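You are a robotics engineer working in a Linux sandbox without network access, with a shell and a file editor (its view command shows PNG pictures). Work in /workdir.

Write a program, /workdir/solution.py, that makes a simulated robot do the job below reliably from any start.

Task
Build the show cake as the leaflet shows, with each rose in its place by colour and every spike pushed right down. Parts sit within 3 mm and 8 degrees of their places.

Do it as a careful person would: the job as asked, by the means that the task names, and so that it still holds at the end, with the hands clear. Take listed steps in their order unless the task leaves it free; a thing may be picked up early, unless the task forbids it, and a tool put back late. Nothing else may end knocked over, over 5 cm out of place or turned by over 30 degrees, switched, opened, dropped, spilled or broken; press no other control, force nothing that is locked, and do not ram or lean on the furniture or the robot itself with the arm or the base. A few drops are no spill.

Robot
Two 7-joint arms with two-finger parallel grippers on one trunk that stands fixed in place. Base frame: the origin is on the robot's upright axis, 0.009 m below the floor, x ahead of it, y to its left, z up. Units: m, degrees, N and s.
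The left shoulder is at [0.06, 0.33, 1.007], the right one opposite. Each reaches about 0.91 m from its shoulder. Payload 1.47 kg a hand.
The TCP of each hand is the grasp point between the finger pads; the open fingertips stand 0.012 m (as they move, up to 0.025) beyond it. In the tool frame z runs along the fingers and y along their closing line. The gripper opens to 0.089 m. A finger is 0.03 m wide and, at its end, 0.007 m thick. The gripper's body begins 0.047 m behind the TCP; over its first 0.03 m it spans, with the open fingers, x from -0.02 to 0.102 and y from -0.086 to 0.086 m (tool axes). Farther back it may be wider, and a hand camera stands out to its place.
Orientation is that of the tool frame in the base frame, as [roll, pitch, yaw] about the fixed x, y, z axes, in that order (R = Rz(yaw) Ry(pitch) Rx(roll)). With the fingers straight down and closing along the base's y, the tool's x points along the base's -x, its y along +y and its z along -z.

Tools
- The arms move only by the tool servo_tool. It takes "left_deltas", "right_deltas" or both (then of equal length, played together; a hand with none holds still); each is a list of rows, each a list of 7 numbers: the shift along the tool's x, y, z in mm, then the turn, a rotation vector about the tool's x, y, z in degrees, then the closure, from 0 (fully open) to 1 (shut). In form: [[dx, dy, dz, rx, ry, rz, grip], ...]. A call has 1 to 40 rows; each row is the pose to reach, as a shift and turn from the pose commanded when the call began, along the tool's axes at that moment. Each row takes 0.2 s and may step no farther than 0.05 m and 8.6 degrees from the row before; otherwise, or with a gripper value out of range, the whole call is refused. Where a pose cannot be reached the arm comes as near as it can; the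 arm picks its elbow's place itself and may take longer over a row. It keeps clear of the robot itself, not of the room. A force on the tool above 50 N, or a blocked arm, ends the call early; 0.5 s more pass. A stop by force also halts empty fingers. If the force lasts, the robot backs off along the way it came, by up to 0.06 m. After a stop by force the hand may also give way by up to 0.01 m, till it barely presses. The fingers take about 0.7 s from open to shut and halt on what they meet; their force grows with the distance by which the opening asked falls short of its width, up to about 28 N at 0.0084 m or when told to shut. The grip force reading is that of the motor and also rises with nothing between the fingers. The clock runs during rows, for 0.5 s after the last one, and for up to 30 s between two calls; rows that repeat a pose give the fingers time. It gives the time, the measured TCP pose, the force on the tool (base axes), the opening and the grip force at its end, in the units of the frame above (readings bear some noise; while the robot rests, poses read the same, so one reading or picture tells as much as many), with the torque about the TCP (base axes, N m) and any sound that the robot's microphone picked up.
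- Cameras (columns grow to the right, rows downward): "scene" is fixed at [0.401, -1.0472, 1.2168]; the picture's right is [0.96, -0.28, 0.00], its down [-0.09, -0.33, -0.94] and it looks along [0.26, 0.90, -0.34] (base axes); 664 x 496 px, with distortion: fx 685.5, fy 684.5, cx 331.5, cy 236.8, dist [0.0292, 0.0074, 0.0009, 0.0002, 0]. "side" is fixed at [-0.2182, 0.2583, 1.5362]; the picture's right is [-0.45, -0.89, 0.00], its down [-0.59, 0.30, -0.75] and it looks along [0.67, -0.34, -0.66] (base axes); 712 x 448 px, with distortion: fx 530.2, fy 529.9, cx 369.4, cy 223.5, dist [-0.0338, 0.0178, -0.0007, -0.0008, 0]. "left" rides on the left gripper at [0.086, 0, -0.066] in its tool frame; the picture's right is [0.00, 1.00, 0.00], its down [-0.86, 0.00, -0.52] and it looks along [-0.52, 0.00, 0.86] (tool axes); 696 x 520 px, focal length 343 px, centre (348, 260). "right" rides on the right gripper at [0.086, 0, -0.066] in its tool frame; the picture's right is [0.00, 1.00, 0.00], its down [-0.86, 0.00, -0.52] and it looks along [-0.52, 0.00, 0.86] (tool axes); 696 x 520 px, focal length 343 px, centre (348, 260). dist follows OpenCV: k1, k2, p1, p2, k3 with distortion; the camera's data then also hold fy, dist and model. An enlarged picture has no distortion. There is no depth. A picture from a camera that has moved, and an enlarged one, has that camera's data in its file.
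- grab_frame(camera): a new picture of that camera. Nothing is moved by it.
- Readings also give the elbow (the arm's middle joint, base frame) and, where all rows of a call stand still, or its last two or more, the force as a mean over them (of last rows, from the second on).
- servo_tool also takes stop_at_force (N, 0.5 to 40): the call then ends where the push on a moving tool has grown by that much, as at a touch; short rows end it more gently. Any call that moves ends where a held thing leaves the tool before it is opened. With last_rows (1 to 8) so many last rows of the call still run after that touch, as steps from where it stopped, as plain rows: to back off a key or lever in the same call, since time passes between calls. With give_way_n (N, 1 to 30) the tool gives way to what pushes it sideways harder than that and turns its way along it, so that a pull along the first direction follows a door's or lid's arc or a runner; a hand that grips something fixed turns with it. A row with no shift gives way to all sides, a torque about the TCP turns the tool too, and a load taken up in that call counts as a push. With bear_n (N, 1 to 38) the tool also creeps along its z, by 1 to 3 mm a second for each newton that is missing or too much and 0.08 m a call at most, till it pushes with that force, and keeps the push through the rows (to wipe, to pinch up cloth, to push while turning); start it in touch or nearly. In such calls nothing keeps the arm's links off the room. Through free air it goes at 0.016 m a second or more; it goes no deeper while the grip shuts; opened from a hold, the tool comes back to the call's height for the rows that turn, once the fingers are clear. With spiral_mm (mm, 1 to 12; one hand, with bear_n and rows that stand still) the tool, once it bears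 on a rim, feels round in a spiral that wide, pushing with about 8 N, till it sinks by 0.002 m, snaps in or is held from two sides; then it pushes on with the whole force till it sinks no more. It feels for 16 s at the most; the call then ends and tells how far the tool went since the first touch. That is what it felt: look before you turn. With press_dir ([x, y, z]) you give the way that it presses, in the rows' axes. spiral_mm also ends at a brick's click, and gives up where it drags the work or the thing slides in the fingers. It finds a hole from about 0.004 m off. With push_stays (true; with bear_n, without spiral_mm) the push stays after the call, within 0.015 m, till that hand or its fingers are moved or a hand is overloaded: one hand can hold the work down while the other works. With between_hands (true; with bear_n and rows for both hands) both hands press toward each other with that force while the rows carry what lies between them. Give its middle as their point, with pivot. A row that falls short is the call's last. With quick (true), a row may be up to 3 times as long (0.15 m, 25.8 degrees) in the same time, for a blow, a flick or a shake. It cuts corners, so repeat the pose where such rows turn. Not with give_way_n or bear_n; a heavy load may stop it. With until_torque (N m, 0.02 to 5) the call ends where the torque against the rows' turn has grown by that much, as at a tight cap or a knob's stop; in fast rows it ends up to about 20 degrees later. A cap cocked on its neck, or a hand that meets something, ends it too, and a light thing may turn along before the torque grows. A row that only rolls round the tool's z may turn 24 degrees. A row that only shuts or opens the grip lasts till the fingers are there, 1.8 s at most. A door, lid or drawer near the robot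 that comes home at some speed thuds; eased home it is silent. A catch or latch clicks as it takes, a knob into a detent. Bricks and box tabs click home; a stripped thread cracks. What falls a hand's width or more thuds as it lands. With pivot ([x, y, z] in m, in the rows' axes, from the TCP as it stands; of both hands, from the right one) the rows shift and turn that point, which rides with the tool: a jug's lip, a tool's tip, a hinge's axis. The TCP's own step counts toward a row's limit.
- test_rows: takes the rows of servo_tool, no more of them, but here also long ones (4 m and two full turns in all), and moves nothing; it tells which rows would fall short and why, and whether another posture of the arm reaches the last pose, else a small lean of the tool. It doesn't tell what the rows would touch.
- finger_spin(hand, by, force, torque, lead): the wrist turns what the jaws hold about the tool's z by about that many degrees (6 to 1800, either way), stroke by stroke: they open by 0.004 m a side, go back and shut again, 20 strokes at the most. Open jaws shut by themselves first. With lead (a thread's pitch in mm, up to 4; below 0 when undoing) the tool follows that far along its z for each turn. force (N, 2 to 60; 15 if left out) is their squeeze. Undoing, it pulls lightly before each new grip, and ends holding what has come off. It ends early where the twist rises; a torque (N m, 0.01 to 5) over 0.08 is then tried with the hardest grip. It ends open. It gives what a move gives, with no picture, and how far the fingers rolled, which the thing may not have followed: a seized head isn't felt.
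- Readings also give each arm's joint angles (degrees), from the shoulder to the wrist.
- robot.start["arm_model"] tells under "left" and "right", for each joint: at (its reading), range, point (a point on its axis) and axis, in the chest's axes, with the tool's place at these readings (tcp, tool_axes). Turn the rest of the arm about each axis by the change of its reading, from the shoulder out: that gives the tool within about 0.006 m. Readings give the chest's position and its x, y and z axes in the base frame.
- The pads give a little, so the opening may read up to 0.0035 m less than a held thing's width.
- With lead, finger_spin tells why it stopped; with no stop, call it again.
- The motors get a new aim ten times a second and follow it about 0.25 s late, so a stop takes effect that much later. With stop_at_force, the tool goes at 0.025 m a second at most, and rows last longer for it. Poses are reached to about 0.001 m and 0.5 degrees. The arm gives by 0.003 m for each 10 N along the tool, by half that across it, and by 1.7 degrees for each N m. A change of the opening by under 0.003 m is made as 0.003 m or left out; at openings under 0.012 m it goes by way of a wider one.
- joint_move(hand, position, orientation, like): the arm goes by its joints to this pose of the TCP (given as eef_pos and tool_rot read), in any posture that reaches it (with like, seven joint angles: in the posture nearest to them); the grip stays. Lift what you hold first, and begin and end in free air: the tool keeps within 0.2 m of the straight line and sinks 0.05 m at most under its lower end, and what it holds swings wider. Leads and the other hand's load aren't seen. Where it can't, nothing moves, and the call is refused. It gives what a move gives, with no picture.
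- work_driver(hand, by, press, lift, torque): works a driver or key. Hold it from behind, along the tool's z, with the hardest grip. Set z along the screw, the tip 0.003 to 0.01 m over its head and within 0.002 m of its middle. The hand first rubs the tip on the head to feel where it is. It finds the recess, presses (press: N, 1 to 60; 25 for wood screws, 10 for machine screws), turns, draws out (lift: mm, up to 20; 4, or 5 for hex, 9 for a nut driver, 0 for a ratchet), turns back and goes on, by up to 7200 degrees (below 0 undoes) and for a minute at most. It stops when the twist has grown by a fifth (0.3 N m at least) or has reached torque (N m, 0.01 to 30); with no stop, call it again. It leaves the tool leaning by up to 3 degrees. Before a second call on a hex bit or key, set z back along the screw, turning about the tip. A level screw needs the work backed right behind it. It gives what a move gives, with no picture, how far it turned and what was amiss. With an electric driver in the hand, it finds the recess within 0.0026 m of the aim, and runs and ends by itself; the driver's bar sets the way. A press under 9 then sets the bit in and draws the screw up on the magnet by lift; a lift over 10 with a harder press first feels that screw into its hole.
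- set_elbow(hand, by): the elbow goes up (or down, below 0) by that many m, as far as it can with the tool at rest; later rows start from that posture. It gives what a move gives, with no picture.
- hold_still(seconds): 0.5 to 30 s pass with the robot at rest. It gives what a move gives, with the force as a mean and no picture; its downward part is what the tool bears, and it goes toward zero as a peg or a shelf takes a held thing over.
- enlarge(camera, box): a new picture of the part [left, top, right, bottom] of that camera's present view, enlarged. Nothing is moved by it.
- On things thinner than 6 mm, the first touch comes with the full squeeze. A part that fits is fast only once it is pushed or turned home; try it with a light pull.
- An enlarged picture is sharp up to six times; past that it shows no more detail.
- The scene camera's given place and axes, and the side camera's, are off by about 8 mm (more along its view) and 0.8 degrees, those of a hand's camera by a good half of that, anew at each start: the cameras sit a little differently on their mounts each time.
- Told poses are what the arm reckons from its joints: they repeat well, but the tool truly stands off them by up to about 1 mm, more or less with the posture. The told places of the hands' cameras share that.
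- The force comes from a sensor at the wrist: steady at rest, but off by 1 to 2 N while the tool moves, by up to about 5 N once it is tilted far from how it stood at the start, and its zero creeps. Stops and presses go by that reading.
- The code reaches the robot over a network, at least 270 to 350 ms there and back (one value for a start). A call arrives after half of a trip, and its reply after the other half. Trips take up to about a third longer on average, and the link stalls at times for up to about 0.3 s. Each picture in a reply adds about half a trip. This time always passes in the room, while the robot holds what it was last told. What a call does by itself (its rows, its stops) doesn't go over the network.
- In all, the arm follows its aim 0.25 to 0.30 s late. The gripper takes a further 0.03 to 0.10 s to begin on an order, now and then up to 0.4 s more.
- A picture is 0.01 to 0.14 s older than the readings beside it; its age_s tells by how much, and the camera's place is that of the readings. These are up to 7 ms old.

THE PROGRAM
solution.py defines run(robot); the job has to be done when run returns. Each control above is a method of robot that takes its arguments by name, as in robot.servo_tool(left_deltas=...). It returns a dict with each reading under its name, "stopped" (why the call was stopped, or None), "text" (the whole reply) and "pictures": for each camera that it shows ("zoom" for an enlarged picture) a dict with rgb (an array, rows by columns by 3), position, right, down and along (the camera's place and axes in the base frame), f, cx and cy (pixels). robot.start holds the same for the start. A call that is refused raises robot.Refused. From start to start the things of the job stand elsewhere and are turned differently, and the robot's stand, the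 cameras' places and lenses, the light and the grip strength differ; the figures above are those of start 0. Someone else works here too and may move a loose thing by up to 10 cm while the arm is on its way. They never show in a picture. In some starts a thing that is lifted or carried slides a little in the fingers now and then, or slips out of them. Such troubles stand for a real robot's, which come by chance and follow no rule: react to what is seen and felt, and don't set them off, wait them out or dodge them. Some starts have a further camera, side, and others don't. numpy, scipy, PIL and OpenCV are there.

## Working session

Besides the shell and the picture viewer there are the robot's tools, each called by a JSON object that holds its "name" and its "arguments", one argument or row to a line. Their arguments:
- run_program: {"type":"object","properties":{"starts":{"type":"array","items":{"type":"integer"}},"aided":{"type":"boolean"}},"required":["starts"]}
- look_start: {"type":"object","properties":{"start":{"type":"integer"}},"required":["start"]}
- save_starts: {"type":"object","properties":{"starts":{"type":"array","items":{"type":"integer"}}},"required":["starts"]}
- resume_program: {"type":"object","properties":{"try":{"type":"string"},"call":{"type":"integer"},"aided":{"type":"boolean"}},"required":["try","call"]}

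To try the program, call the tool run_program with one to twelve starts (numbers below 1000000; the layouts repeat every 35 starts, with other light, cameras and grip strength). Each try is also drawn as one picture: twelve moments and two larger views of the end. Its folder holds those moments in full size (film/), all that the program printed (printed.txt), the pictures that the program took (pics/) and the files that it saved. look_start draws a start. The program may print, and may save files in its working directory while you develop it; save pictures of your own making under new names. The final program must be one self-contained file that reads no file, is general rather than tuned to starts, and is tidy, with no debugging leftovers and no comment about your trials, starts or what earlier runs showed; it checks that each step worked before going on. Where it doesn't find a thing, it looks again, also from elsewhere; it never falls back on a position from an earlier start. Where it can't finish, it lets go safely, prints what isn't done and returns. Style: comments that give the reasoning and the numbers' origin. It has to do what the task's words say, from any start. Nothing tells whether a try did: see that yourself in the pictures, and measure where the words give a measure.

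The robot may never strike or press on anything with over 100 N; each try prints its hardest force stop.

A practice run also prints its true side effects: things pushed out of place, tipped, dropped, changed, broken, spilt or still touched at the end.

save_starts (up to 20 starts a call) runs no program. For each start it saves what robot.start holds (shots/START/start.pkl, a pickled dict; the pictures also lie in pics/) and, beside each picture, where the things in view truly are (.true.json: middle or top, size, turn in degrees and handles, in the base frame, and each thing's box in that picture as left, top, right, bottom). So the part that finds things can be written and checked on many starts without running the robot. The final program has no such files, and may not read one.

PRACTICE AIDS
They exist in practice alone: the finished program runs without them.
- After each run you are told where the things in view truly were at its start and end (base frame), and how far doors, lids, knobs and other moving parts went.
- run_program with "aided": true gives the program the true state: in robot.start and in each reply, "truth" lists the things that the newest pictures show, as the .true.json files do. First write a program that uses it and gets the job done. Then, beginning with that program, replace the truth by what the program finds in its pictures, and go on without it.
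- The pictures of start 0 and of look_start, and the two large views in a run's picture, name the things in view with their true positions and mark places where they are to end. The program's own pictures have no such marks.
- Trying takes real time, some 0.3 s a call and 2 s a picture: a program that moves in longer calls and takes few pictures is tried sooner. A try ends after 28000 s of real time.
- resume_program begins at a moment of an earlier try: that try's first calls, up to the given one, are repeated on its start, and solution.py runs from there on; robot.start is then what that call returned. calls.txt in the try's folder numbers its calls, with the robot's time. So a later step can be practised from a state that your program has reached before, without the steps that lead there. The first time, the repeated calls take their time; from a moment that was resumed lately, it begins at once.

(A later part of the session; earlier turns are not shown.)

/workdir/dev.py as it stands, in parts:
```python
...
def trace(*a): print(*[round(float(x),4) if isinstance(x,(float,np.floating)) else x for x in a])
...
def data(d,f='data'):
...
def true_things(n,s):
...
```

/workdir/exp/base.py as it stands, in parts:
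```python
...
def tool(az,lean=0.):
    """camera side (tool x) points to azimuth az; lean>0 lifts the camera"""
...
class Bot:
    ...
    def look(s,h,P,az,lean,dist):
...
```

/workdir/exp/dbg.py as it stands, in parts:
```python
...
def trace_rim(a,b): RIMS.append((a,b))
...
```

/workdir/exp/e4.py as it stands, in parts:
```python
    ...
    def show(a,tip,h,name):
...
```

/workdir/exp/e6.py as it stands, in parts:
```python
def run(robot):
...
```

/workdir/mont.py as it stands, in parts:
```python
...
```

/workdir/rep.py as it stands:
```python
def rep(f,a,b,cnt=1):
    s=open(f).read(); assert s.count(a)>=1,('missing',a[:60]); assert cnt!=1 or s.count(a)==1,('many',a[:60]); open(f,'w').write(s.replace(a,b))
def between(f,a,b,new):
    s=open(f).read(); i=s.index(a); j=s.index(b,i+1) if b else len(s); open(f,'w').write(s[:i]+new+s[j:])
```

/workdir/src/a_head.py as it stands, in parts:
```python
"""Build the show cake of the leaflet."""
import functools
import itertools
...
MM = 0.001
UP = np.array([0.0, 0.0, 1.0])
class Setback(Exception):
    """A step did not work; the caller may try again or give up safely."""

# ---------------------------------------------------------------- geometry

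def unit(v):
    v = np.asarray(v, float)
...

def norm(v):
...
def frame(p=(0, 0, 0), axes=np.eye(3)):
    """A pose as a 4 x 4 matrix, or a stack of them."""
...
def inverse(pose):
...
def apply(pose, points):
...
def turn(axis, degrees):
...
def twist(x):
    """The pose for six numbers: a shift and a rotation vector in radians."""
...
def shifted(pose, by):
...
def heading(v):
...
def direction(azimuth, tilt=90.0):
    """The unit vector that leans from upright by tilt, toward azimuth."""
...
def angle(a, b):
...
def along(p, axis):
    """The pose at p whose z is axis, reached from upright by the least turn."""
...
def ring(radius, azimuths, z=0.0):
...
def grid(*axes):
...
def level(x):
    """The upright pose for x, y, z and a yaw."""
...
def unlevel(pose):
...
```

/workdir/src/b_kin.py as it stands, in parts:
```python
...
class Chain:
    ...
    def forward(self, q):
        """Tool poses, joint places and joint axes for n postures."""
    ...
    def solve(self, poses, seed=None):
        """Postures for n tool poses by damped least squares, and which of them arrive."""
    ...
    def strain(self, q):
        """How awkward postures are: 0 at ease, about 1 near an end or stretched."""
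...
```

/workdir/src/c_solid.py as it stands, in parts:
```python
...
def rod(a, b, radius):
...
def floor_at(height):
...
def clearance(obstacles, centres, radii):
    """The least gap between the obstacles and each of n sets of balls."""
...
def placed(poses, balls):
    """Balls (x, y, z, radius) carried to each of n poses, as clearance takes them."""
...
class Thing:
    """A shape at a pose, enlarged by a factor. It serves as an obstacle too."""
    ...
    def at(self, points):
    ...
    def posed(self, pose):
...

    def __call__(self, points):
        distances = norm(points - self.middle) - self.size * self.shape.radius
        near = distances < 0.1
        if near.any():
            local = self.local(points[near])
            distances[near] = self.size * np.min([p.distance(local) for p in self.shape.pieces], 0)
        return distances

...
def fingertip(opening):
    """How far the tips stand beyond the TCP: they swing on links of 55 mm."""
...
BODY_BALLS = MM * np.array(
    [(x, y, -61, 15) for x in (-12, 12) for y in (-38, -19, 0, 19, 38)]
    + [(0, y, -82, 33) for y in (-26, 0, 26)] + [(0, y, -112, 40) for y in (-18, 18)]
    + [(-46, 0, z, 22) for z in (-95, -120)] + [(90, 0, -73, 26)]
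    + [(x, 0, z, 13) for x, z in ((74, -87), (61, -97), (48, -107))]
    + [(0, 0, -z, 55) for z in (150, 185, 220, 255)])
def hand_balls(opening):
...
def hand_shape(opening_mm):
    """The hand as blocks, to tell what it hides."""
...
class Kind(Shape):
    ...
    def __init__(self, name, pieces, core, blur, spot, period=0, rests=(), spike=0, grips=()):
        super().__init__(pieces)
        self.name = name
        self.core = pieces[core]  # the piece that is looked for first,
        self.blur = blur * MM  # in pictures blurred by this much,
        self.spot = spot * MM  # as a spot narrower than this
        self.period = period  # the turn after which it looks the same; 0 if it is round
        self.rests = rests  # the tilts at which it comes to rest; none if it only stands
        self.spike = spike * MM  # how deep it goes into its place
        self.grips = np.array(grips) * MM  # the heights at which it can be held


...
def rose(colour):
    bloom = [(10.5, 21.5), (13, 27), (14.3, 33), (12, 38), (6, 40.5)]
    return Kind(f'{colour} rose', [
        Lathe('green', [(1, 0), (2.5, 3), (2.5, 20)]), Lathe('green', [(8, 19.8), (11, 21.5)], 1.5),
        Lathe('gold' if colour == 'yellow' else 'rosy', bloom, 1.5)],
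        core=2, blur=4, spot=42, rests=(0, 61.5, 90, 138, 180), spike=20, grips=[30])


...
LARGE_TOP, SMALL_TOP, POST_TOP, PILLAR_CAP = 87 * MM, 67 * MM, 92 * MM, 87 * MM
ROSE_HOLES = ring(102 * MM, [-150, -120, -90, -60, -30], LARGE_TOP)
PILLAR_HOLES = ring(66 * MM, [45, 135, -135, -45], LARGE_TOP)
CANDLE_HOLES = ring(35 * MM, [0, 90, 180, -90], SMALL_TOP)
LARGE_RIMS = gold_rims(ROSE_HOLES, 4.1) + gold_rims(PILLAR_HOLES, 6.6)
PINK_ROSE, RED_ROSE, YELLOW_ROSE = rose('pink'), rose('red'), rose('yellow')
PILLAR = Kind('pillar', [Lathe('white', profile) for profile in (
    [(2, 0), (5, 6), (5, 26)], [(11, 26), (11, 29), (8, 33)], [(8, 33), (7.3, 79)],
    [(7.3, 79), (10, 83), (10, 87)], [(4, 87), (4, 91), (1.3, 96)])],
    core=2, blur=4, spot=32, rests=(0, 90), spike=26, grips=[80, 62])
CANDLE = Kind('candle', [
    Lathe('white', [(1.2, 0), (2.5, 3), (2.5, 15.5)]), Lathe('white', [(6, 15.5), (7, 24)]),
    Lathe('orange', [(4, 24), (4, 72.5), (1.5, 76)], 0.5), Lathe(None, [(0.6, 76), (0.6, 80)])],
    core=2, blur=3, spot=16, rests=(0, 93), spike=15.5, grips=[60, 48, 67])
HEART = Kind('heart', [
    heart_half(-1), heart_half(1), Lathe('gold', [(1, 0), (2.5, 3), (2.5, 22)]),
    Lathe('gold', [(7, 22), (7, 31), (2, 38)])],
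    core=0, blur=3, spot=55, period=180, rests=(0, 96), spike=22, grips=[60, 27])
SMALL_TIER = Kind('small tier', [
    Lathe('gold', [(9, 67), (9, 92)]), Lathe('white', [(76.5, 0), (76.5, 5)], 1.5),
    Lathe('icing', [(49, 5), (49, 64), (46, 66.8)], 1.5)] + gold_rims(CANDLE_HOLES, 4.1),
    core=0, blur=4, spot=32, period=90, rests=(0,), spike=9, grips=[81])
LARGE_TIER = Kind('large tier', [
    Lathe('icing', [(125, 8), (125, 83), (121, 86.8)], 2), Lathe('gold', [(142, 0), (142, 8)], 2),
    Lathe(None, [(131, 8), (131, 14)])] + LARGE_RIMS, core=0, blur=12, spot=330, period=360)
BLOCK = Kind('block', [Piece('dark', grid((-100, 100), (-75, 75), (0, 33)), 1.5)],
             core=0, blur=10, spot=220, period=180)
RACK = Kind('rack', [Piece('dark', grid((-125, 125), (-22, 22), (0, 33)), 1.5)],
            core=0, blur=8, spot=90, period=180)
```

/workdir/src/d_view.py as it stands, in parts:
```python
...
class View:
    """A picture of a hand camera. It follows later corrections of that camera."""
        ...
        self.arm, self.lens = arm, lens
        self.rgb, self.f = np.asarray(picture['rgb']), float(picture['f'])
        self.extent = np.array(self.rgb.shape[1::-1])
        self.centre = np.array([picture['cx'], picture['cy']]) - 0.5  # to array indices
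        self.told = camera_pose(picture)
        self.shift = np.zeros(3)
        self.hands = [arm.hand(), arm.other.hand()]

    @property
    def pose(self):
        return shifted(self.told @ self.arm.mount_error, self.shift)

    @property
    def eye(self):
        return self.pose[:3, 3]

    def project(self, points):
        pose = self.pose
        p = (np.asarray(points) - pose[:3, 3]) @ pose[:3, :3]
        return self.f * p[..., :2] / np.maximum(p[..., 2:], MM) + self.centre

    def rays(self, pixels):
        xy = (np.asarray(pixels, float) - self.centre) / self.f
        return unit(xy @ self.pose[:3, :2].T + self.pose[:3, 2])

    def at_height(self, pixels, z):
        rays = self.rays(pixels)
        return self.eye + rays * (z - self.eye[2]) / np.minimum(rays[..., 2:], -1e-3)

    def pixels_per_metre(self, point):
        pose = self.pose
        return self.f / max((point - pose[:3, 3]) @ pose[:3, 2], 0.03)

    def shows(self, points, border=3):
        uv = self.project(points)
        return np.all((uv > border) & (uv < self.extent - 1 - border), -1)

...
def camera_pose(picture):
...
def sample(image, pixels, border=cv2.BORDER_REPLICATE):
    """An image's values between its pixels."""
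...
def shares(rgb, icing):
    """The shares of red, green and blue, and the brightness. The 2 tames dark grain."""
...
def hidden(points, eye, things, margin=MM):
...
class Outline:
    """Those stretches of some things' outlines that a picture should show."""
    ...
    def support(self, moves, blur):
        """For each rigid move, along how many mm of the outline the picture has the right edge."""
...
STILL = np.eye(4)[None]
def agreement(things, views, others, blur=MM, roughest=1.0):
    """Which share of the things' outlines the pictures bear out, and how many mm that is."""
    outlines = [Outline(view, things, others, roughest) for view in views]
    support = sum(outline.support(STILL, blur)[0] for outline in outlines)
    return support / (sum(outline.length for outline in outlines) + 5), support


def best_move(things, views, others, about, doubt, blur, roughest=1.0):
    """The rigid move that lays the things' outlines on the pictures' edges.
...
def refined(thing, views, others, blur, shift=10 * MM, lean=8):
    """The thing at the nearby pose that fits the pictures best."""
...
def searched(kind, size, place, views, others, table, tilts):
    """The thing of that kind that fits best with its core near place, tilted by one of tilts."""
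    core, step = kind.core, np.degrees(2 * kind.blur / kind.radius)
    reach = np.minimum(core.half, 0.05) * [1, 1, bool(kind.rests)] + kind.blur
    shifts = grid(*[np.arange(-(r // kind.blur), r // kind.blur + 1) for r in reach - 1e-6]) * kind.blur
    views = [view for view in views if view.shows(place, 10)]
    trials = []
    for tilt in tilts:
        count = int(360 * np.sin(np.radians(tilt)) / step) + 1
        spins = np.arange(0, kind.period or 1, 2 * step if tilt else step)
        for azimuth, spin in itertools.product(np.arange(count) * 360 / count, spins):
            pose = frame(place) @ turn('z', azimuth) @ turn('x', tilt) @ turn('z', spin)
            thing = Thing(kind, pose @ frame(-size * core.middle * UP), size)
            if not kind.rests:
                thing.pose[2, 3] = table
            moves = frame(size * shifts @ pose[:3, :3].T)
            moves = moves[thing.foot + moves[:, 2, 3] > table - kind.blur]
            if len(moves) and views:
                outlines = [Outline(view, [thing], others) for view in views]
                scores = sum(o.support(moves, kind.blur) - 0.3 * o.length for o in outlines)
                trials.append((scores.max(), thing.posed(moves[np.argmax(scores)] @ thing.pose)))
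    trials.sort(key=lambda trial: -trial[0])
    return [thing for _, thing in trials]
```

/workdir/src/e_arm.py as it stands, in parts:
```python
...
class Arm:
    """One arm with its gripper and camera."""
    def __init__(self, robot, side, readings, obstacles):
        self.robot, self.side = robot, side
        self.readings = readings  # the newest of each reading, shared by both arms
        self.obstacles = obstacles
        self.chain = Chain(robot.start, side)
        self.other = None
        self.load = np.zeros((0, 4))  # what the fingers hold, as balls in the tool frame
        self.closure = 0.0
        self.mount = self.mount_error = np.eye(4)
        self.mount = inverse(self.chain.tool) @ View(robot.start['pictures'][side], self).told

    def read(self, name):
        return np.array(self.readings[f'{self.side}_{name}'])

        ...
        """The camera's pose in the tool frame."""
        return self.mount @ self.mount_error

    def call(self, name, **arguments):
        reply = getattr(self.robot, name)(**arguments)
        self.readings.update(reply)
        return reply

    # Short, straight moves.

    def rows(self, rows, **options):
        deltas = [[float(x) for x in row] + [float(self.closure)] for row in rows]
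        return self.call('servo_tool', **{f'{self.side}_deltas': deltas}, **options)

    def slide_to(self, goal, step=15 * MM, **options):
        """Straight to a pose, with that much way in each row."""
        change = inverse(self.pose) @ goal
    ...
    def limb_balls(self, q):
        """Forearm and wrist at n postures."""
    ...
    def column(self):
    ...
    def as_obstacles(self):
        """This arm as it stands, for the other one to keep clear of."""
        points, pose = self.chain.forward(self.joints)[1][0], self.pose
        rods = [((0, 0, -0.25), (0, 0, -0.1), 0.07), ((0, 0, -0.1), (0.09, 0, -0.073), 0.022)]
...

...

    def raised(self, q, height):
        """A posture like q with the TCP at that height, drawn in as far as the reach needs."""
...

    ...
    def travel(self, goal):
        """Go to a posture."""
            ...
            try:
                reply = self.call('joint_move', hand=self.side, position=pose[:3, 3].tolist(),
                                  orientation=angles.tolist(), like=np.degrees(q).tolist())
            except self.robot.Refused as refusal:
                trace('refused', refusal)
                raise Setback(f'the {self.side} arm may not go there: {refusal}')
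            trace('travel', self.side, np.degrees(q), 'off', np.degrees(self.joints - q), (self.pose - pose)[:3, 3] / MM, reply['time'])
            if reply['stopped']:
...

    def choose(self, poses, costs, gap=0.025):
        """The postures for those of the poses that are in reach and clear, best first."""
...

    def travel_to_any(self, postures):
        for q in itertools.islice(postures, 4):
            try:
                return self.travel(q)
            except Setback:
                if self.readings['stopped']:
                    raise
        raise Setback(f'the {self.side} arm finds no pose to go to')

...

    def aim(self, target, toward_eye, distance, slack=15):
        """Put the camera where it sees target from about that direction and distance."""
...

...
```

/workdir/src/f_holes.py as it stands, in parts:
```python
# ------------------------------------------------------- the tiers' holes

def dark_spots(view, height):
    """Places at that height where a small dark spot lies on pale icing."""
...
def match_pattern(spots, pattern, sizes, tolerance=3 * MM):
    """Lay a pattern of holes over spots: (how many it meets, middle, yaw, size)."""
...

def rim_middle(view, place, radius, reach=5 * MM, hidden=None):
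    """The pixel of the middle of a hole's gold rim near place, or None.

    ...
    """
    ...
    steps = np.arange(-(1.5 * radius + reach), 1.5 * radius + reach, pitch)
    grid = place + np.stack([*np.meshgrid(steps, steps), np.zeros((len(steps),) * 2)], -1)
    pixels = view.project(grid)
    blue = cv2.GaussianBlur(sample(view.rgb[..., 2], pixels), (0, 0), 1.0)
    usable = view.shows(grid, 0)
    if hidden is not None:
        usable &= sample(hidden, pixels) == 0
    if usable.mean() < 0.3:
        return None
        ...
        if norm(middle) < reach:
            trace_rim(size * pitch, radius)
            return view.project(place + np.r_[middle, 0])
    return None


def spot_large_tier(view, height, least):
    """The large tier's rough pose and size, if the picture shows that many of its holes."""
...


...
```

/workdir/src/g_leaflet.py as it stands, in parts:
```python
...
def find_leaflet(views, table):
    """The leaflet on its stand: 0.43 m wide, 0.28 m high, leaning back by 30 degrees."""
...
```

View /workdir/v/a.png

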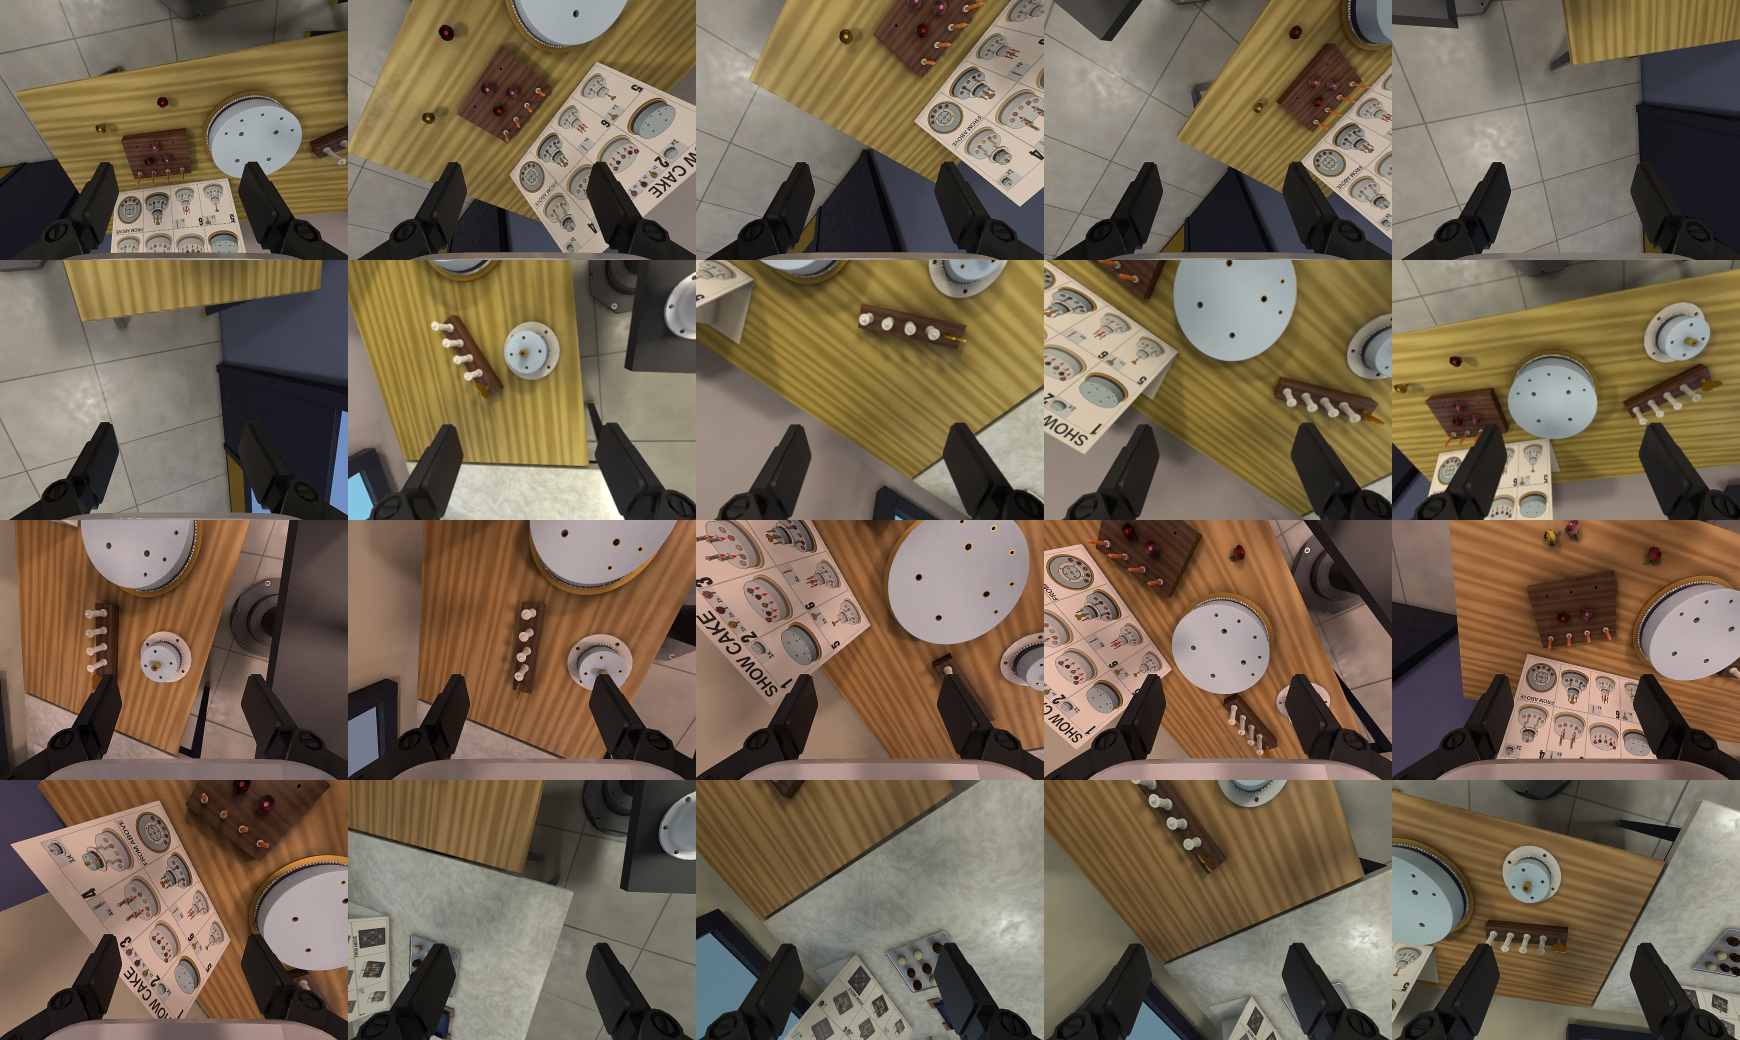

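```bash
cd /workdir && python3 - <<'E'
from rep import *
f='src/c_solid.py'
rep(f,"grid((-100, 100), (-75, 75), (0, 33)), 1.5","grid((-105, 105), (-85, 85), (0, 32)), 2")
rep(f,"grid((-125, 125), (-22, 22), (0, 33)), 1.5","grid((-126, 126), (-28.5, 28.5), (0, 32)), 2")
rep(f,"        self.grips = np.array(grips) * MM  # the heights at which it can be held","        self.grips = grips  # how to hold it: height and width (mm), and the turn of the jaws")
rep(f,"grips=[30]","grips=[(30, 29.5, 0)]")
rep(f,"grips=[80, 62]","grips=[(85, 21.5, 0)]")
rep(f,"grips=[60, 48, 67]","grips=[(62, 8.2, 0), (44, 8.2, 0)]")
rep(f,"grips=[60, 27]","grips=[(64, 4, 0), (26, 14, 90)]")
rep(f,"grips=[81]","grips=[(85, 18.2, 0)]")
f='src/d_view.py'
rep(f,'''            moves = moves[thing.foot + moves[:, 2, 3] > table - kind.blur]
            if len(moves) and views:
                outlines = [Outline(view, [thing], others) for view in views]
                scores = sum(o.support(moves, kind.blur) - 0.3 * o.length for o in outlines)
                trials.append((scores.max(), thing.posed(moves[np.argmax(scores)] @ thing.pose)))
    trials.sort(key=lambda trial: -trial[0])
    return [thing for _, thing in trials]
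''','''            moves[:, 2, 3] = np.maximum(moves[:, 2, 3], table - thing.foot)
            outlines = [Outline(view, [thing], others) for view in views]
            scores = sum(o.support(moves, kind.blur) - 0.3 * o.length for o in outlines)
            trials.append((scores.max(), thing.posed(moves[np.argmax(scores)] @ thing.pose)))
        bests.append(max(trials, key=lambda trial: trial[0]))
    bests.sort(key=lambda trial: -trial[0])

    def worth(thing):
        share, length = agreement([thing], views, others)
        # Where the pictures leave it open, a part is taken to stand.
        return (share - 0.3 + 0.03 * (thing.tilt < 12)) * length

    return max((refined(thing, views, others, kind.blur) for _, thing in bests[:3]), key=worth)
''')
rep(f,'''    views = [view for view in views if view.shows(place, 10)]
    trials = []
    for tilt in tilts:
''','''    others = [thing for thing in others if thing(place[None])[0] < 0.15]
    bests = []
    for tilt in tilts:
        trials = []
''')
rep(f,'''"""Which share of the things' outlines the pictures bear out, and how many mm that is."""''','''"""Which share of the things' visible outlines the pictures bear out, and of how many mm."""''')
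rep(f,'''    support = sum(outline.support(STILL, blur)[0] for outline in outlines)
    return support / (sum(outline.length for outline in outlines) + 5), support''','''    length = sum(outline.length for outline in outlines)
    return sum(outline.support(STILL, blur)[0] for outline in outlines) / (length + 3), length''')

f='src/e_arm.py'
between(f,"        self.load = np.zeros","    def read(",'''        self.held = None  # the thing in the fingers, posed in the tool frame
        self.held_width = 0.0
        self.closure = 0.0
        self.mount = inverse(self.chain.tool) @ camera_pose(robot.start['pictures'][side])
        self.mount_error = np.eye(4)
        self.icing = {}  # its colour in wide and in enlarged pictures

''')
between(f,"    def call(","    # Short, straight",'''    @property
    def carried(self):
        return self.held.posed(self.pose @ self.held.pose)

    def hand(self):
        return Thing(hand_shape(round(self.opening / MM)), self.pose)

    def call(self, name, **arguments):
        try:
            reply = getattr(self.robot, name)(**arguments)
        except self.robot.Refused as refusal:
            raise Setback(f'{name} was refused: {refusal}')
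        self.readings.update(reply)
        trace_call(self, name, arguments, reply)
        for arm in (self, self.other):
            if arm.held and arm.opening < arm.held_width / 2:
                name, arm.held = arm.held.shape.name, None
                raise Surprise(f'the {name} has left the {arm.side} hand')
        return reply

''')
between(f,"        points, pose = self.chain.forward(self.joints)[1][0], self.pose","    def raised",'''        points = self.chain.forward(self.joints)[1][0]
        rods = [((0, 0, -0.25), (0, 0, -0.1), 0.07), ((0, 0, -0.1), (0.09, 0, -0.073), 0.022)]
        return ([self.hand(), self.column(), rod(points[0], points[3], 0.08), rod(points[3], points[5], 0.08)]
                + [rod(apply(self.pose, a), apply(self.pose, b), radius) for a, b, radius in rods]
                + ([self.carried] if self.held else []))

    def gaps(self, q):
        """How near hand, load and forearm come to anything at n postures."""
        balls = hand_balls(self.opening)
        if self.held:
            balls = np.r_[balls, self.held.balls()]
        obstacles = [*self.obstacles(), *self.other.as_obstacles(), self.column()]
        return np.minimum(clearance(obstacles, *placed(self.chain.forward(q)[0], balls)),
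                          clearance(obstacles, *self.limb_balls(q)))

''')
between(f,"            try:\n                reply = self.call('joint_move'","    def choose",'''            reply = self.call('joint_move', hand=self.side, position=pose[:3, 3].tolist(),
                              orientation=angles.tolist(), like=np.degrees(q).tolist())
            if reply['stopped']:
                raise Surprise(f'the {self.side} arm was stopped: {reply["stopped"]}')

''')
rep(f,'''        for q in itertools.islice(postures, 4):
            try:
                return self.travel(q)
            except Setback:
                if self.readings['stopped']:
                    raise
''','''        for q in itertools.islice(postures, 6):
            try:
                return self.travel(q)
            except Surprise:
                raise
            except Setback as setback:
                trace('  ', setback)
                continue
''')
between(f,"    def aim(",None,'''    def aim(self, target, rays, costs, distances):
        """Put the camera on the cheapest of the rays from target that it can get to."""
        # The target goes 13 degrees above the picture's middle, clear of the fingers.
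        rolls = turn('z', np.arange(0, 360, 45)) @ turn('x', -13) @ inverse(self.camera)
        poses = np.concatenate([along(target + ray * distance, -ray) @ rolls
                                for ray in rays for distance in distances])
        costs = np.repeat(np.add.outer(costs, 2 * np.array(distances)), len(rolls))
        self.travel_to_any(self.choose(poses, costs + (angle(poses[:, :3, 2], -UP) / 110) ** 2))

    def picture(self):
        return View(self.call('grab_frame', camera=self.side)['pictures'][self.side], self, 'wide')

    def outlook(self):
        """The camera as it stands now, to tell what a picture would show."""
        view = View(self.robot.start['pictures'][self.side], self, 'wide')
        view.told = self.pose @ self.mount
        return view

    def close_up(self, target, radius):
        """An enlarged picture of the ball round target."""
        wide = self.outlook()
        # Past six times an enlargement shows no more detail.
        half = wide.extent * np.clip(radius * wide.pixels_per_metre(target) / wide.extent[1], 1 / 12, 0.49)
        middle = np.clip(wide.project(target), half, wide.extent - half)
        area = [int(round(x)) for x in (*(middle - half), *(middle + half))]
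        return View(self.call('enlarge', camera=self.side, box=area)['pictures']['zoom'], self, 'zoom')


''')
rep('src/a_head.py','''

# ---------------------------------------------------------------- geometry''','''

class Surprise(Setback):
    """Something is not where it was thought to be: the table needs a new look."""


# ---------------------------------------------------------------- geometry''')
rep('src/a_head.py',"import functools","import collections\nimport functools")
rep('src/c_solid.py',"    def __call__(self, points):",'''    def balls(self):
        """Its corners and its axis as small balls, for when it is carried."""
        corners = self.shape.corners
        points = np.r_[corners[::3], np.linspace(0, corners[:, 2].max(), 9)[:, None] * UP]
        return np.c_[self.at(points), np.full(len(points), 2 * MM)]

    def __call__(self, points):''')

f='src/f_holes.py'
rep(f,"def rim_middle(view, place, radius, reach=5 * MM, hidden=None):","def rim_middle(view, place, radius, reach=5 * MM):")
rep(f,"    if hidden is not None:\n        usable &= sample(hidden, pixels) == 0\n","")
rep(f,"            trace_rim(size * pitch, radius)\n","")
rep(f,"    grid = place + np","    cells = place + np");rep(f,"    pixels = view.project(grid)\n","");rep(f,"sample(view.rgb[..., 2], pixels)","sample(view.rgb[..., 2], view.project(cells))");rep(f,"view.shows(grid, 0)","view.shows(cells, 0)")
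between(f,"def spot_large_tier",None,'''def spot_large_tier(view, height):
    """The large tier, roughly, if the picture shows at least seven of its nine holes."""
    spots = dark_spots(view, height)
    if len(spots) < 7:
        return None
    count, middle, yaw, size = match_pattern(spots, np.r_[ROSE_HOLES, PILLAR_HOLES], (0.8, 1.2))
    if count < 6.5:
        return None
    return Thing(LARGE_TIER, level(np.r_[middle - size * LARGE_TOP * UP, yaw]), size)


def sight_holes(arm, tier):
    """Look at the large tier's holes from all round: (view, hole, pixel) for each one seen.

    Rolls tell the camera's place across the tool, leans its place along it, and
    near against far views tell the tier's size.
    """
    stations = [(0, 25, -140, 0.42), (70, 35, -110, 0.27), (0, 8, -70, 0.22), (-60, 35, -40, 0.28),
                (0, 25, 0, 0.42), (0, 40, 0, 0.22), (70, 35, 50, 0.28), (0, 10, 90, 0.22),
                (-50, 33, 130, 0.3)]
    top = tier.at(LARGE_TOP * UP)
    home = heading(arm.chain.shoulder - top)
    sightings = []
    for azimuth, tilt, roll, distance in stations:
        poses, costs = [], []
        for nearer, extra in itertools.product(range(6), (0, -25, 25)):
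            ray = unit(direction(home + azimuth, tilt) + 0.15 * nearer * direction(home))
            eye = along(top + ray * distance, ray) @ turn('z', home + 90 + roll + extra)
            poses.append(eye @ turn('x', 172) @ inverse(arm.camera))
            costs.append(0.7 * nearer + abs(extra) / 50)
        try:
            arm.travel_to_any(arm.choose(poses, np.array(costs)))
        except Setback:
            continue
        view = arm.close_up(top, 0.14)
        found = spot_large_tier(view, top[2])
        if not found:
            continue
        if not sightings:
            bare = found.at(ring(0.035, range(0, 360, 10), LARGE_TOP))
            for picture in (view, arm.picture()):
                arm.icing[picture.lens] = np.median(sample(picture.rgb, picture.project(bare)), 0)
        for rim in LARGE_RIMS:
            pixel = rim_middle(view, found.at(rim.middle), found.size * rim.half[0])
            if pixel is not None:
                sightings.append((view, rim.middle, pixel))
    if len(sightings) < 35:
        raise Setback(f'the {arm.side} camera does not see the large tier well enough')
    return sightings


def calibrate(arms, sightings, tier):
    """Fit both cameras' mounts to the sightings; gives the large tier at its true pose and size."""
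    # The mounts are off by some 4 mm (7 along the view) and 0.3 degrees about each axis.
    usual = np.r_[4 * MM, 4 * MM, 7 * MM, np.radians([0.3] * 3)]

    def misses_mm(x):
        errors = x[5:].reshape(-1, 6)
        for arm, error in zip(arms, errors):
            arm.mount_error = twist(error)
        places = apply(level(x), [x[4] * hole for _, hole, _ in sightings])
        misses = [(view.project(place) - pixel) / view.pixels_per_metre(place) / MM
                  for (view, _, pixel), place in zip(sightings, places)]
        return np.r_[np.ravel(misses), np.ravel(0.7 * errors / usual)]

    x = least_squares(misses_mm, np.r_[unlevel(tier.pose), tier.size, np.zeros(12)], x_scale='jac').x
    spread = np.percentile(np.abs(misses_mm(x)), 90)
    trace('calibration', x[:3] / MM, x[3:5], spread, len(sightings), *(x[5:].reshape(-1, 6) / usual))
    if spread > 1.5:  # the arms themselves are true to about 1 mm
        for arm in arms:
            arm.mount_error = np.eye(4)
        raise Setback('the pictures of the large tier disagree')
    return Thing(LARGE_TIER, level(x), x[4])


''')
rep(f,"# ------------------------------------------------------- the tiers' holes","# ------------------------------------ calibration on the large tier's holes")
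E
(echo "# ------------------------------------------------------------------- table"; echo; cat src/g_leaflet.py) > src/g_table.py; rm src/g_leaflet.py
cat >> src/g_table.py <<'E'
def rose_kind(rose, views):
    """Pink or red: pink petals have about a half of red in their colour, red ones over two thirds."""
    cells = rose.at(rose.shape.core.middle + grid(*[(-6 * MM, 0, 6 * MM)] * 3))
    red, green, _, _ = np.concatenate([shares(sample(view.rgb, view.project(cells)), view.arm.icing[view.lens])
                                       for view in views], 1)
    petals = green <= max(0.29, green.min())
    trace('   redness', np.median(red[petals]))
    return PINK_ROSE if np.median(red[petals]) < 0.585 else RED_ROSE


Place = collections.namedtuple('Place', 'name kind tier mouth')
TIER_PLACE = Place('the small tier', SMALL_TIER, LARGE_TIER, (0, 0, LARGE_TOP + 70 * MM))  # the pegs' tips

# The leaflet's steps, in its order. Within a step the order is free.
STEPS = [
    [Place(f'rose {i + 1} ({kind.name})', kind, LARGE_TIER, tuple(ROSE_HOLES[i]))
     for i, kind in enumerate([PINK_ROSE, RED_ROSE, YELLOW_ROSE, RED_ROSE, PINK_ROSE])],
    [Place(f'pillar {i + 1}', PILLAR, LARGE_TIER, tuple(hole)) for i, hole in enumerate(PILLAR_HOLES)],
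    [TIER_PLACE],
    [Place('the heart', HEART, SMALL_TIER, (0, 0, POST_TOP))],
    [Place(f'candle {i + 1}', CANDLE, SMALL_TIER, tuple(hole)) for i, hole in enumerate(CANDLE_HOLES)]]
PLACES = [place for step in STEPS for place in step]
ODD_TILTS = (15, 30, 45, 60, 75, 105, 120, 135, 155)  # of a part that leans on something


class Table:
    """What is known of the things on the table."""

    def __init__(self):
        self.cake = None  # the large tier
        self.seated = {}  # the parts on it, by place
        self.loose = []  # the other parts, and the block and the rack that hold them
        self.leaflet = None
        self.unseen = [floor_at(0.95)]  # until it has looked, a hand stays about as high as it starts
        self.phantoms = []  # what looked like a part from afar, but not from near

    @property
    def height(self):
        return self.cake.pose[2, 3]

    def things(self, *but):
        things = [self.cake, self.leaflet, *self.seated.values(), *self.loose]
        return [thing for thing in things if thing and thing not in but]

    def obstacles(self, *but):
        return self.things(*but) + (self.unseen or [floor_at(self.height)])

    def tier(self, place):
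        return self.cake if place.tier is LARGE_TIER else self.seated[TIER_PLACE]

    def mouth(self, place):
        return self.tier(place).at(place.mouth)

    def home(self, place):
        """The part of that place as it should end up."""
        pose = frame(self.mouth(place) - self.cake.size * place.kind.spike * UP, self.cake.pose[:3, :3])
        return Thing(place.kind, pose, self.cake.size)

    def follow_cake(self, views):
        """If the large tier was moved, find it again with all that is on it."""
        whole = [self.cake, *self.seated.values()]

        def after(move):
            return [thing.posed(move @ thing.pose) for thing in whole]

        def settled(move, blur):
            doubt = [2 * blur, 2 * blur, 0, 0, 0, 2]
            return best_move(after(move), views, [], move @ self.cake.pose, doubt, blur) @ move

        middle, reach = self.cake.middle, np.array([0.2, 0.2, 0])
        views = sorted(views, key=lambda view: norm(view.project(middle) - view.centre))[:5]
        share = agreement(whole, views, [])[0]
        trace('cake', share)
        if share < 0.6:
            spot = next(spots(LARGE_TIER, views, [], middle - reach, middle + reach), middle)
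            pose = settled(frame(spot - middle), 0.03) @ self.cake.pose
            moves = pose @ turn('z', np.arange(-60, 60, 2.5)) @ inverse(self.cake.pose)
            move = settled(max(moves, key=lambda m: agreement(after(m), views, [], 3 * MM)[0]), 3 * MM)
            trace('cake moved?', unlevel(move @ self.cake.pose) - unlevel(self.cake.pose), agreement(after(move), views, [])[0])
            if agreement(after(move), views, [])[0] > share + 0.1:
                for thing in whole:
                    thing.pose = move @ thing.pose

    def find(self, kind, count, views):
        """Add up to that many things of a kind to the loose ones, the plainest first."""
        # The whole table, up to what may lie on the large tier; then the cake's upper storey.
        low, high = self.cake.pose[:3, 3] + [(-0.32, -0.68, 0.006), (0.4, 0.68, 0.12)]
        upstairs = self.cake.pose[:3, 3] + [(-0.14, -0.14, 0.11), (0.14, 0.14, 0.3)]
        if not kind.rests:
            low[2] = high[2] = self.height + 0.02
        rounds = [(low, high, kind.rests or (0,))] * 2
        if kind.rests:
            rounds += [(*upstairs, kind.rests), (low, high, ODD_TILTS)]
        found = []
        for low, high, tilts in rounds:
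            known = [thing for thing in self.things() if thing.shape not in (LARGE_TIER, SMALL_TIER, BLOCK, RACK)
                     or not kind.rests] + [thing for _, thing in found]
            for spot in itertools.islice(spots(kind, views, known, low, high), count + 3):
                near = [view for view in views if view.shows(spot, 10)
                        and not hidden(spot[None], view.eye, view.hands)[0]]
                near = sorted(near, key=lambda view: norm(view.eye - spot))[:5]
                if len(near) < 2:
                    continue
                thing = searched(kind, self.cake.size, spot, near, self.things(), self.height, tilts)
                share, length = agreement([thing], near, self.things())
                trace('   spot', kind.name, spot, thing.middle, round(thing.tilt), round(share, 2), round(length))
                if share > 0.33 and length > 100 and not any(
                        thing.overlaps(phantom) for phantom in self.phantoms if phantom.shape.core.colour == kind.core.colour):
                    if kind is RED_ROSE:
                        thing.shape = rose_kind(thing, near)
                    found.append((share, thing))
            found.sort(key=lambda pair: -pair[0])
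            found = [pair for i, pair in enumerate(found)
                     if not any(pair[1].overlaps(better) for _, better in found[:i])][:count]
            if len(found) == count:
                break
        trace('found', kind.name, count, *[(t.shape.name[0], t.middle, round(t.tilt), round(float(s), 2)) for s, t in found])
        self.loose += [thing for _, thing in found]

    def update(self, views):
        """Find everything that is not on the cake yet."""
        self.follow_cake(views)
        self.leaflet = find_leaflet(views, self.height) or self.leaflet
        wanted = collections.Counter(place.kind for place in PLACES if place not in self.seated)
        wanted[RED_ROSE] += wanted[PINK_ROSE]  # these are found together and told apart later
        wanted[BLOCK] = wanted[RACK] = 1
        self.loose, self.unseen = [], []
        for kind in (SMALL_TIER, BLOCK, RACK, PILLAR, HEART, CANDLE, RED_ROSE, YELLOW_ROSE):
            if wanted[kind]:
                self.find(kind, wanted[kind], views)

    def free_spots(self, part, near):
        """A few bare spots of the table, among the things on it so that they are off its edge."""
        corners = np.concatenate([thing.at(thing.shape.corners) for thing in [self.cake, *self.loose]])
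        sides = ConvexHull(corners[:, :2]).equations
        cells = self.cake.pose[:3, 3] + grid(np.arange(-0.3, 0.3, 0.01), np.arange(-0.6, 0.6, 0.01), [0.005])
        cells = cells[(cells[:, :2] @ sides[:, :2].T + sides[:, 2]).max(1) < -0.02]
        room = clearance(self.things(part), cells[:, None], part.size * part.shape.radius)
        merit = np.minimum(room, 0.05) - 0.1 * abs(norm((cells - near)[:, :2]) - 0.45)
        chosen = []
        for i in np.argsort(-merit):
            if room[i] > 0.005 and len(chosen) < 3 and all(norm(cells[i] - spot) > 0.06 for spot in chosen):
                chosen.append(cells[i])
        return chosen


E
python3 - <<'E'
from rep import *
rep('src/c_solid.py',"    def balls(self):",'''    def overlaps(self, other):
        return other(self.at(self.shape.core.middle * UP)[None])[0] < 6 * MM

    def balls(self):''')
E
cat > src/h_plan.py <<'E'
# ------------------------------------------------------------------ grasps

Grasp = collections.namedtuple('Grasp', 'cost pose width')  # pose: the tool in the part's frame
Plan = collections.namedtuple('Plan', 'cost arm grasp tool posture opening')
Goals = collections.namedtuple('Goals', 'poses spins costs')  # where a part may be let go

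RELEASE = 8 * MM  # the fingers open by this much to let go
HOVER = 10 * MM  # a spike waits this far over its hole while the cameras look


def headroom(part):
    """How far the hand goes straight up and down: the spike leaves its hole, the fingers the part."""
    return max(part.size * part.shape.spike + 0.02, 0.042)


@functools.lru_cache(None)
def grasps(kind, size):
    """All ways to hold a part, the soundest first.

    The pads lie along its axis. The hand may lean about their closing line, and the
    part may sit anywhere from deep between the pads to their very corner.
    """
    part, found = Thing(kind, np.eye(4), size), []
    seats = [(0, 19, 0.0), (0, 13, 0.1), (0, 8, 0.25), (0, 4, 1.0)]  # across, from the tip (mm), cost
    seats += [(side * x, depth, cost) for side in (-1, 1)
              for x, depth, cost in ((8, 15, 0.35), (7, 8, 0.5), (11.5, 3.5, 1.5))]
    for (rank, (height, width, spin)), (x, depth, cost), lean in itertools.product(
            enumerate(kind.grips), seats, range(-84, 85, 12)):
        width *= size * MM
        tip = fingertip(width)
        pose = (frame(size * height * MM * UP) @ turn('z', spin) @ turn('y', 180 + lean)
                @ frame((-x * MM, 0, depth * MM - tip)))
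        pads = grid(np.linspace(-0.016, 0.016, 17), (width / 2 + MM) * np.array([-1, 1]),
                    tip - np.linspace(-0.002, 0.04, 22), [0])
        if clearance([part], *placed(pose, np.r_[pads, BODY_BALLS]))[0] > 0:
            found.append(Grasp(cost + 0.15 * rank + (lean / 70) ** 2, pose, width))
    return sorted(found, key=lambda grasp: grasp.cost)


def reach(arm, tools, opening, obstacles, rise):
    """What it costs to come straight down on each tool pose, and the postures that far above them."""
    costs, postures = np.full(len(tools), np.inf), np.zeros((len(tools), 7))
    balls, gaps = hand_balls(opening), np.ones(len(tools))
    left = np.flatnonzero(tools[:, 2, 2] < -0.05)
    for height in np.linspace(0, rise, 4):
        for obstacle in obstacles:
            gaps[left] = np.minimum(gaps[left], clearance([obstacle], *placed(shifted(tools[left], height * UP), balls)))
            left = left[gaps[left] > 1.2 * MM]
            if not len(left):
                return costs, postures
    low, arrived = arm.chain.solve(tools[left])
    high, risen = arm.chain.solve(shifted(tools[left], rise * UP), low)
    clear = clearance(obstacles + [arm.column()], *arm.limb_balls(low)) > 0.015
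    smooth = np.abs(high - low).max(1) < 0.5
    effort = (np.maximum(arm.chain.strain(low), arm.chain.strain(high))
              + np.clip(1 - gaps[left] / (6 * MM), 0, 1) ** 2 + (angle(tools[left, :3, 2], -UP) / 100) ** 2)
    costs[left], postures[left] = np.where(arrived & risen & clear & smooth, effort, np.inf), high
    return costs, postures


def spins_of(kind):
    return np.arange(0, 360, 180 if kind is HEART else 10)


def seat_goals(home, strict):
    """The part in its place. Where the fingers would meet the icing, it may drop the last of the way."""
    spins = spins_of(home.shape)
    shorts = [0] if strict or home.shape is SMALL_TIER else [0, 4 * MM, 8 * MM]
    poses = [shifted(home.pose @ turn('z', spins), short * UP) for short in shorts]
    return Goals(np.concatenate(poses), np.tile(spins, len(shorts)), np.repeat(shorts, len(spins)) / (12 * MM))


def rest_goals(table, part, shoulder):
    """The part laid down on a bare spot, best with its top toward that shoulder."""
    poses, spins, costs = [], [], []
    tilts = [tilt for tilt in part.shape.rests if 0 < tilt < 100] or [0]
    for (rank, spot), tilt, away, spin in itertools.product(
            enumerate(table.free_spots(part, shoulder)), tilts, range(-150, 181, 30), (0, 180)):
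        pose = turn('z', heading(shoulder - spot) + 90 + away) @ turn('x', tilt)
        lying = part.posed(pose @ turn('z', spin + 90 * (part.shape is not HEART)))
        shift = np.r_[(spot - lying.middle)[:2], table.height + 1.5 * MM - lying.foot]
        poses.append(shifted(lying.pose, shift))
        spins.append(spin)
        costs.append(0.5 * rank + (away / 70) ** 2 + (tilt - tilts[0]) / 40)
    return Goals(np.reshape(poses, (-1, 4, 4)), np.array(spins), np.array(costs))


def near(obstacles, points):
    """The obstacles that a hand at those points could meet, the nearest first."""
    gaps = [obstacle(np.reshape(points, (-1, 3))).min() for obstacle in obstacles]
    return [obstacles[i] for i in np.argsort(gaps) if gaps[i] < 0.33]


def plan_transfer(arms, part, goals, obstacles):
    """The best arm and grasp to take the part from where it is to one of the goals, or None."""
    best = Plan(np.inf, *[None] * 5)
    if not len(goals.poses):
        return None
    spins, rise = spins_of(part.shape), headroom(part)
    fitting = (spins[:, None] - goals.spins) % (part.shape.period or 10) == 0
    here, there = near(obstacles, part.middle), near(obstacles, goals.poses[:, :3, 3])
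    for grasp, arm in itertools.product(grasps(part.shape, part.size), arms):
        if grasp.cost + 0.3 > best.cost:
            break
        if norm(part.middle - arm.chain.shoulder) > 0.93:
            continue
        tools = part.pose @ turn('z', spins) @ grasp.pose
        for play, extra in ((11 * MM, 0), (6 * MM, 0.8)):
            taking, postures = reach(arm, tools, grasp.width + play, here, rise)
            if taking.min() < np.inf:
                break
        if grasp.cost + extra + taking.min() >= best.cost:
            continue
        leaving = reach(arm, goals.poses @ grasp.pose, grasp.width + RELEASE, there, rise)[0] + goals.costs
        totals = grasp.cost + extra + taking + np.where(fitting, leaving, np.inf).min(1)
        i = np.argmin(totals)
        if totals[i] < best.cost:
            best = Plan(totals[i], arm, grasp, tools[i], postures[i], grasp.width + play)
    return best if best.arm else None


E
cat >> dev.py <<'E'
class FakeRobot:
    class Refused(Exception): pass
def arms_for(n,table):
    r=FakeRobot();r.start=pickle.load(open(f'/workdir/shots/{n%35}/start.pkl','rb'));rd=dict(r.start)
    L,R=Arm(r,'left',rd,table.obstacles),Arm(r,'right',rd,table.obstacles);L.other,R.other=R,L
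    return L,R
def gdesc(p,part):
    if not p: return 'NONE'
    g=p.grasp.pose;return '%s %.1f b%d lean%d'%(p.arm.side[0],p.cost,round(angle(g[:3,2],-UP)),angle(p.tool[:3,2],-UP))
E
cat > t.py <<'E'
from dev import *
import dev
dev.trace=lambda *a:None
for n in map(int,sys.argv[1:]):
    D=data(f'runs/008_start{n}');s=D['s'];V=D['survey'];t0=time.time();TT=true_things(n,s)
    T=Table();T.cake=Thing(LARGE_TIER,D['pose'],s);T.update(V);A=arms_for(n,T)
    cd=[t for t in TT if t.shape is CANDLE];m=np.mean([t.middle for t in cd],0);P=level([*m[:2],T.height,cd[0].true['yaw']])@frame((0,-.055*s,0))
    print(n,'t',round(time.time()-t0),'block err',[(unlevel(t.pose)-unlevel(P))*[1e3,1e3,1e3,1] for t in T.loose if t.shape is BLOCK],'missing',[t.shape.name for t in TT[:] if t.shape is not LARGE_TIER and not any(u.shape is t.shape and norm(u.middle-t.middle)<.012 for u in T.loose)])
    t0=time.time();out=[]
    for pl in PLACES:
        c=[t for t in T.loose if t.shape is pl.kind]
        if c:
            p=plan_transfer(A,c[0],seat_goals(T.home(pl),False),T.obstacles(c[0]));out.append(pl.kind.name[:3]+'%d '%c[0].tilt+gdesc(p,c[0]))
            if not p: out[-1]+='>'+gdesc(plan_transfer(A,c[0],rest_goals(T,c[0],A[1].chain.shoulder),T.obstacles(c[0])),c[0])
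            T.loose.remove(c[0])
        T.seated[pl]=T.home(pl)
    print('   ',' | '.join(out),round(time.time()-t0))
E
export OMP_NUM_THREADS=1 OPENBLAS_NUM_THREADS=1; timeout 560 python3 t.py 1 9 11 > /tmp/o1 2>&1 & timeout 560 python3 t.py 6 18 19 > /tmp/o2 2>&1; wait; cat /tmp/o1 /tmp/o2
```

```text
(no output)
```

```bash
cd /workdir && cat > t2.py <<'E'
from dev import *
import dev,cProfile,pstats
dev.trace=lambda *a:print(*a) if a[0] in('found','cake') else None
n=9
D=data(f'runs/008_start{n}');s=D['s'];V=D['survey'];t0=time.time()
T=Table();T.cake=Thing(LARGE_TIER,D['pose'],s)
cProfile.run('T.update(V)','/tmp/p');pstats.Stats('/tmp/p').sort_stats('tottime').print_stats(7)
A=arms_for(n,T);print([len(grasps(k,s)) for k in (PINK_ROSE,PILLAR,HEART,CANDLE,SMALL_TIER)])
c=[t for t in T.loose if t.shape is PILLAR][0];pl=PLACES[5]
cProfile.run('print(gdesc(plan_transfer(A,c,seat_goals(T.home(pl),False),T.obstacles(c)),c))','/tmp/p');pstats.Stats('/tmp/p').sort_stats('tottime').print_stats(7)
E
timeout 300 python3 -u t2.py 2>&1 | grep -v '^$' | sed 's/array//g' | cut -c1-250
```

```text
cake 0.9093853813724051
found small tier 1 ('s', ([0.44, 0.32, 0.78]), 0, 0.74)
found block 1 ('b', ([ 0.56, -0.3 ,  0.75]), 0, 0.67)
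found rack 1 ('r', ([0.65, 0.35, 0.75]), 0, 0.64)
found pillar 4 ('p', ([0.64, 0.25, 0.79]), 0, 0.91) ('p', ([0.65, 0.3 , 0.79]), 0, 0.9) ('p', ([0.65, 0.35, 0.79]), 1, 0.87) ('p', ([0.66, 0.4 , 0.79]), 1, 0.85)
found heart 1 ('h', ([0.6 , 0.16, 0.8 ]), 4, 0.45)
found candle 4 ('c', ([ 0.62, -0.27,  0.79]), 1, 0.79) ('c', ([ 0.61, -0.32,  0.79]), 2, 0.76) ('c', ([ 0.61, -0.38,  0.79]), 2, 0.75) ('c', ([ 0.62, -0.22,  0.79]), 2, 0.74)
found red rose 4 ('r', ([ 0.56, -0.33,  0.77]), 2, 0.68) ('p', ([ 0.44, -0.3 ,  0.74]), 60, 0.67) ('p', ([ 0.56, -0.26,  0.77]), 6, 0.61) ('r', ([ 0.39, -0.13,  0.75]), 163, 0.51)
found yellow rose 1 ('y', ([ 0.5 , -0.52,  0.74]), 58, 0.7)
Mon Jan  4 03:36:38 2027    /tmp/p
         55049703 function calls (55025134 primitive calls) in 127.291 seconds
   Ordered by: internal time
   List reduced from 337 to 7 due to restriction <7>
   ncalls  tottime  percall  cumtime  percall filename:lineno(function)
   214030   28.465    0.000   31.065    0.000 /workdir/src/d_view.py:23(project)
    38240   15.125    0.000   56.324    0.001 /workdir/src/d_view.py:155(support)
    96007   10.342    0.000   10.342    0.000 {remap}
   560306   10.119    0.000   20.718    0.000 /workdir/src/c_solid.py:41(exits)
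  1711050    5.928    0.000    5.928    0.000 {method 'reduce' of 'numpy.ufunc' objects}
   128745    4.911    0.000   17.374    0.000 /workdir/src/d_view.py:117(piece_outline)
    33370    3.706    0.000   62.476    0.002 /workdir/src/d_view.py:134(__init__)
[150, 150, 190, 263, 87]
l 0.1 b0 lean0
Mon Jan  4 03:36:38 2027    /tmp/p
         55882 function calls in 0.155 seconds
   Ordered by: internal time
   List reduced from 198 to 7 due to restriction <7>
   ncalls  tottime  percall  cumtime  percall filename:lineno(function)
      118    0.026    0.000    0.034    0.000 /workdir/src/b_kin.py:23(forward)
        4    0.023    0.006    0.102    0.025 /workdir/src/b_kin.py:48(solve)
      209    0.012    0.000    0.018    0.000 /workdir/src/c_solid.py:61(distance)
      380    0.009    0.000    0.009    0.000 {built-in method numpy._core._multi_umath.c_einsum}
      104    0.008    0.000    0.008    0.000 /workdir/src/c_solid.py:20(placed)
      156    0.007    0.000    0.037    0.000 /workdir/src/c_solid.py:113(__call__)
```

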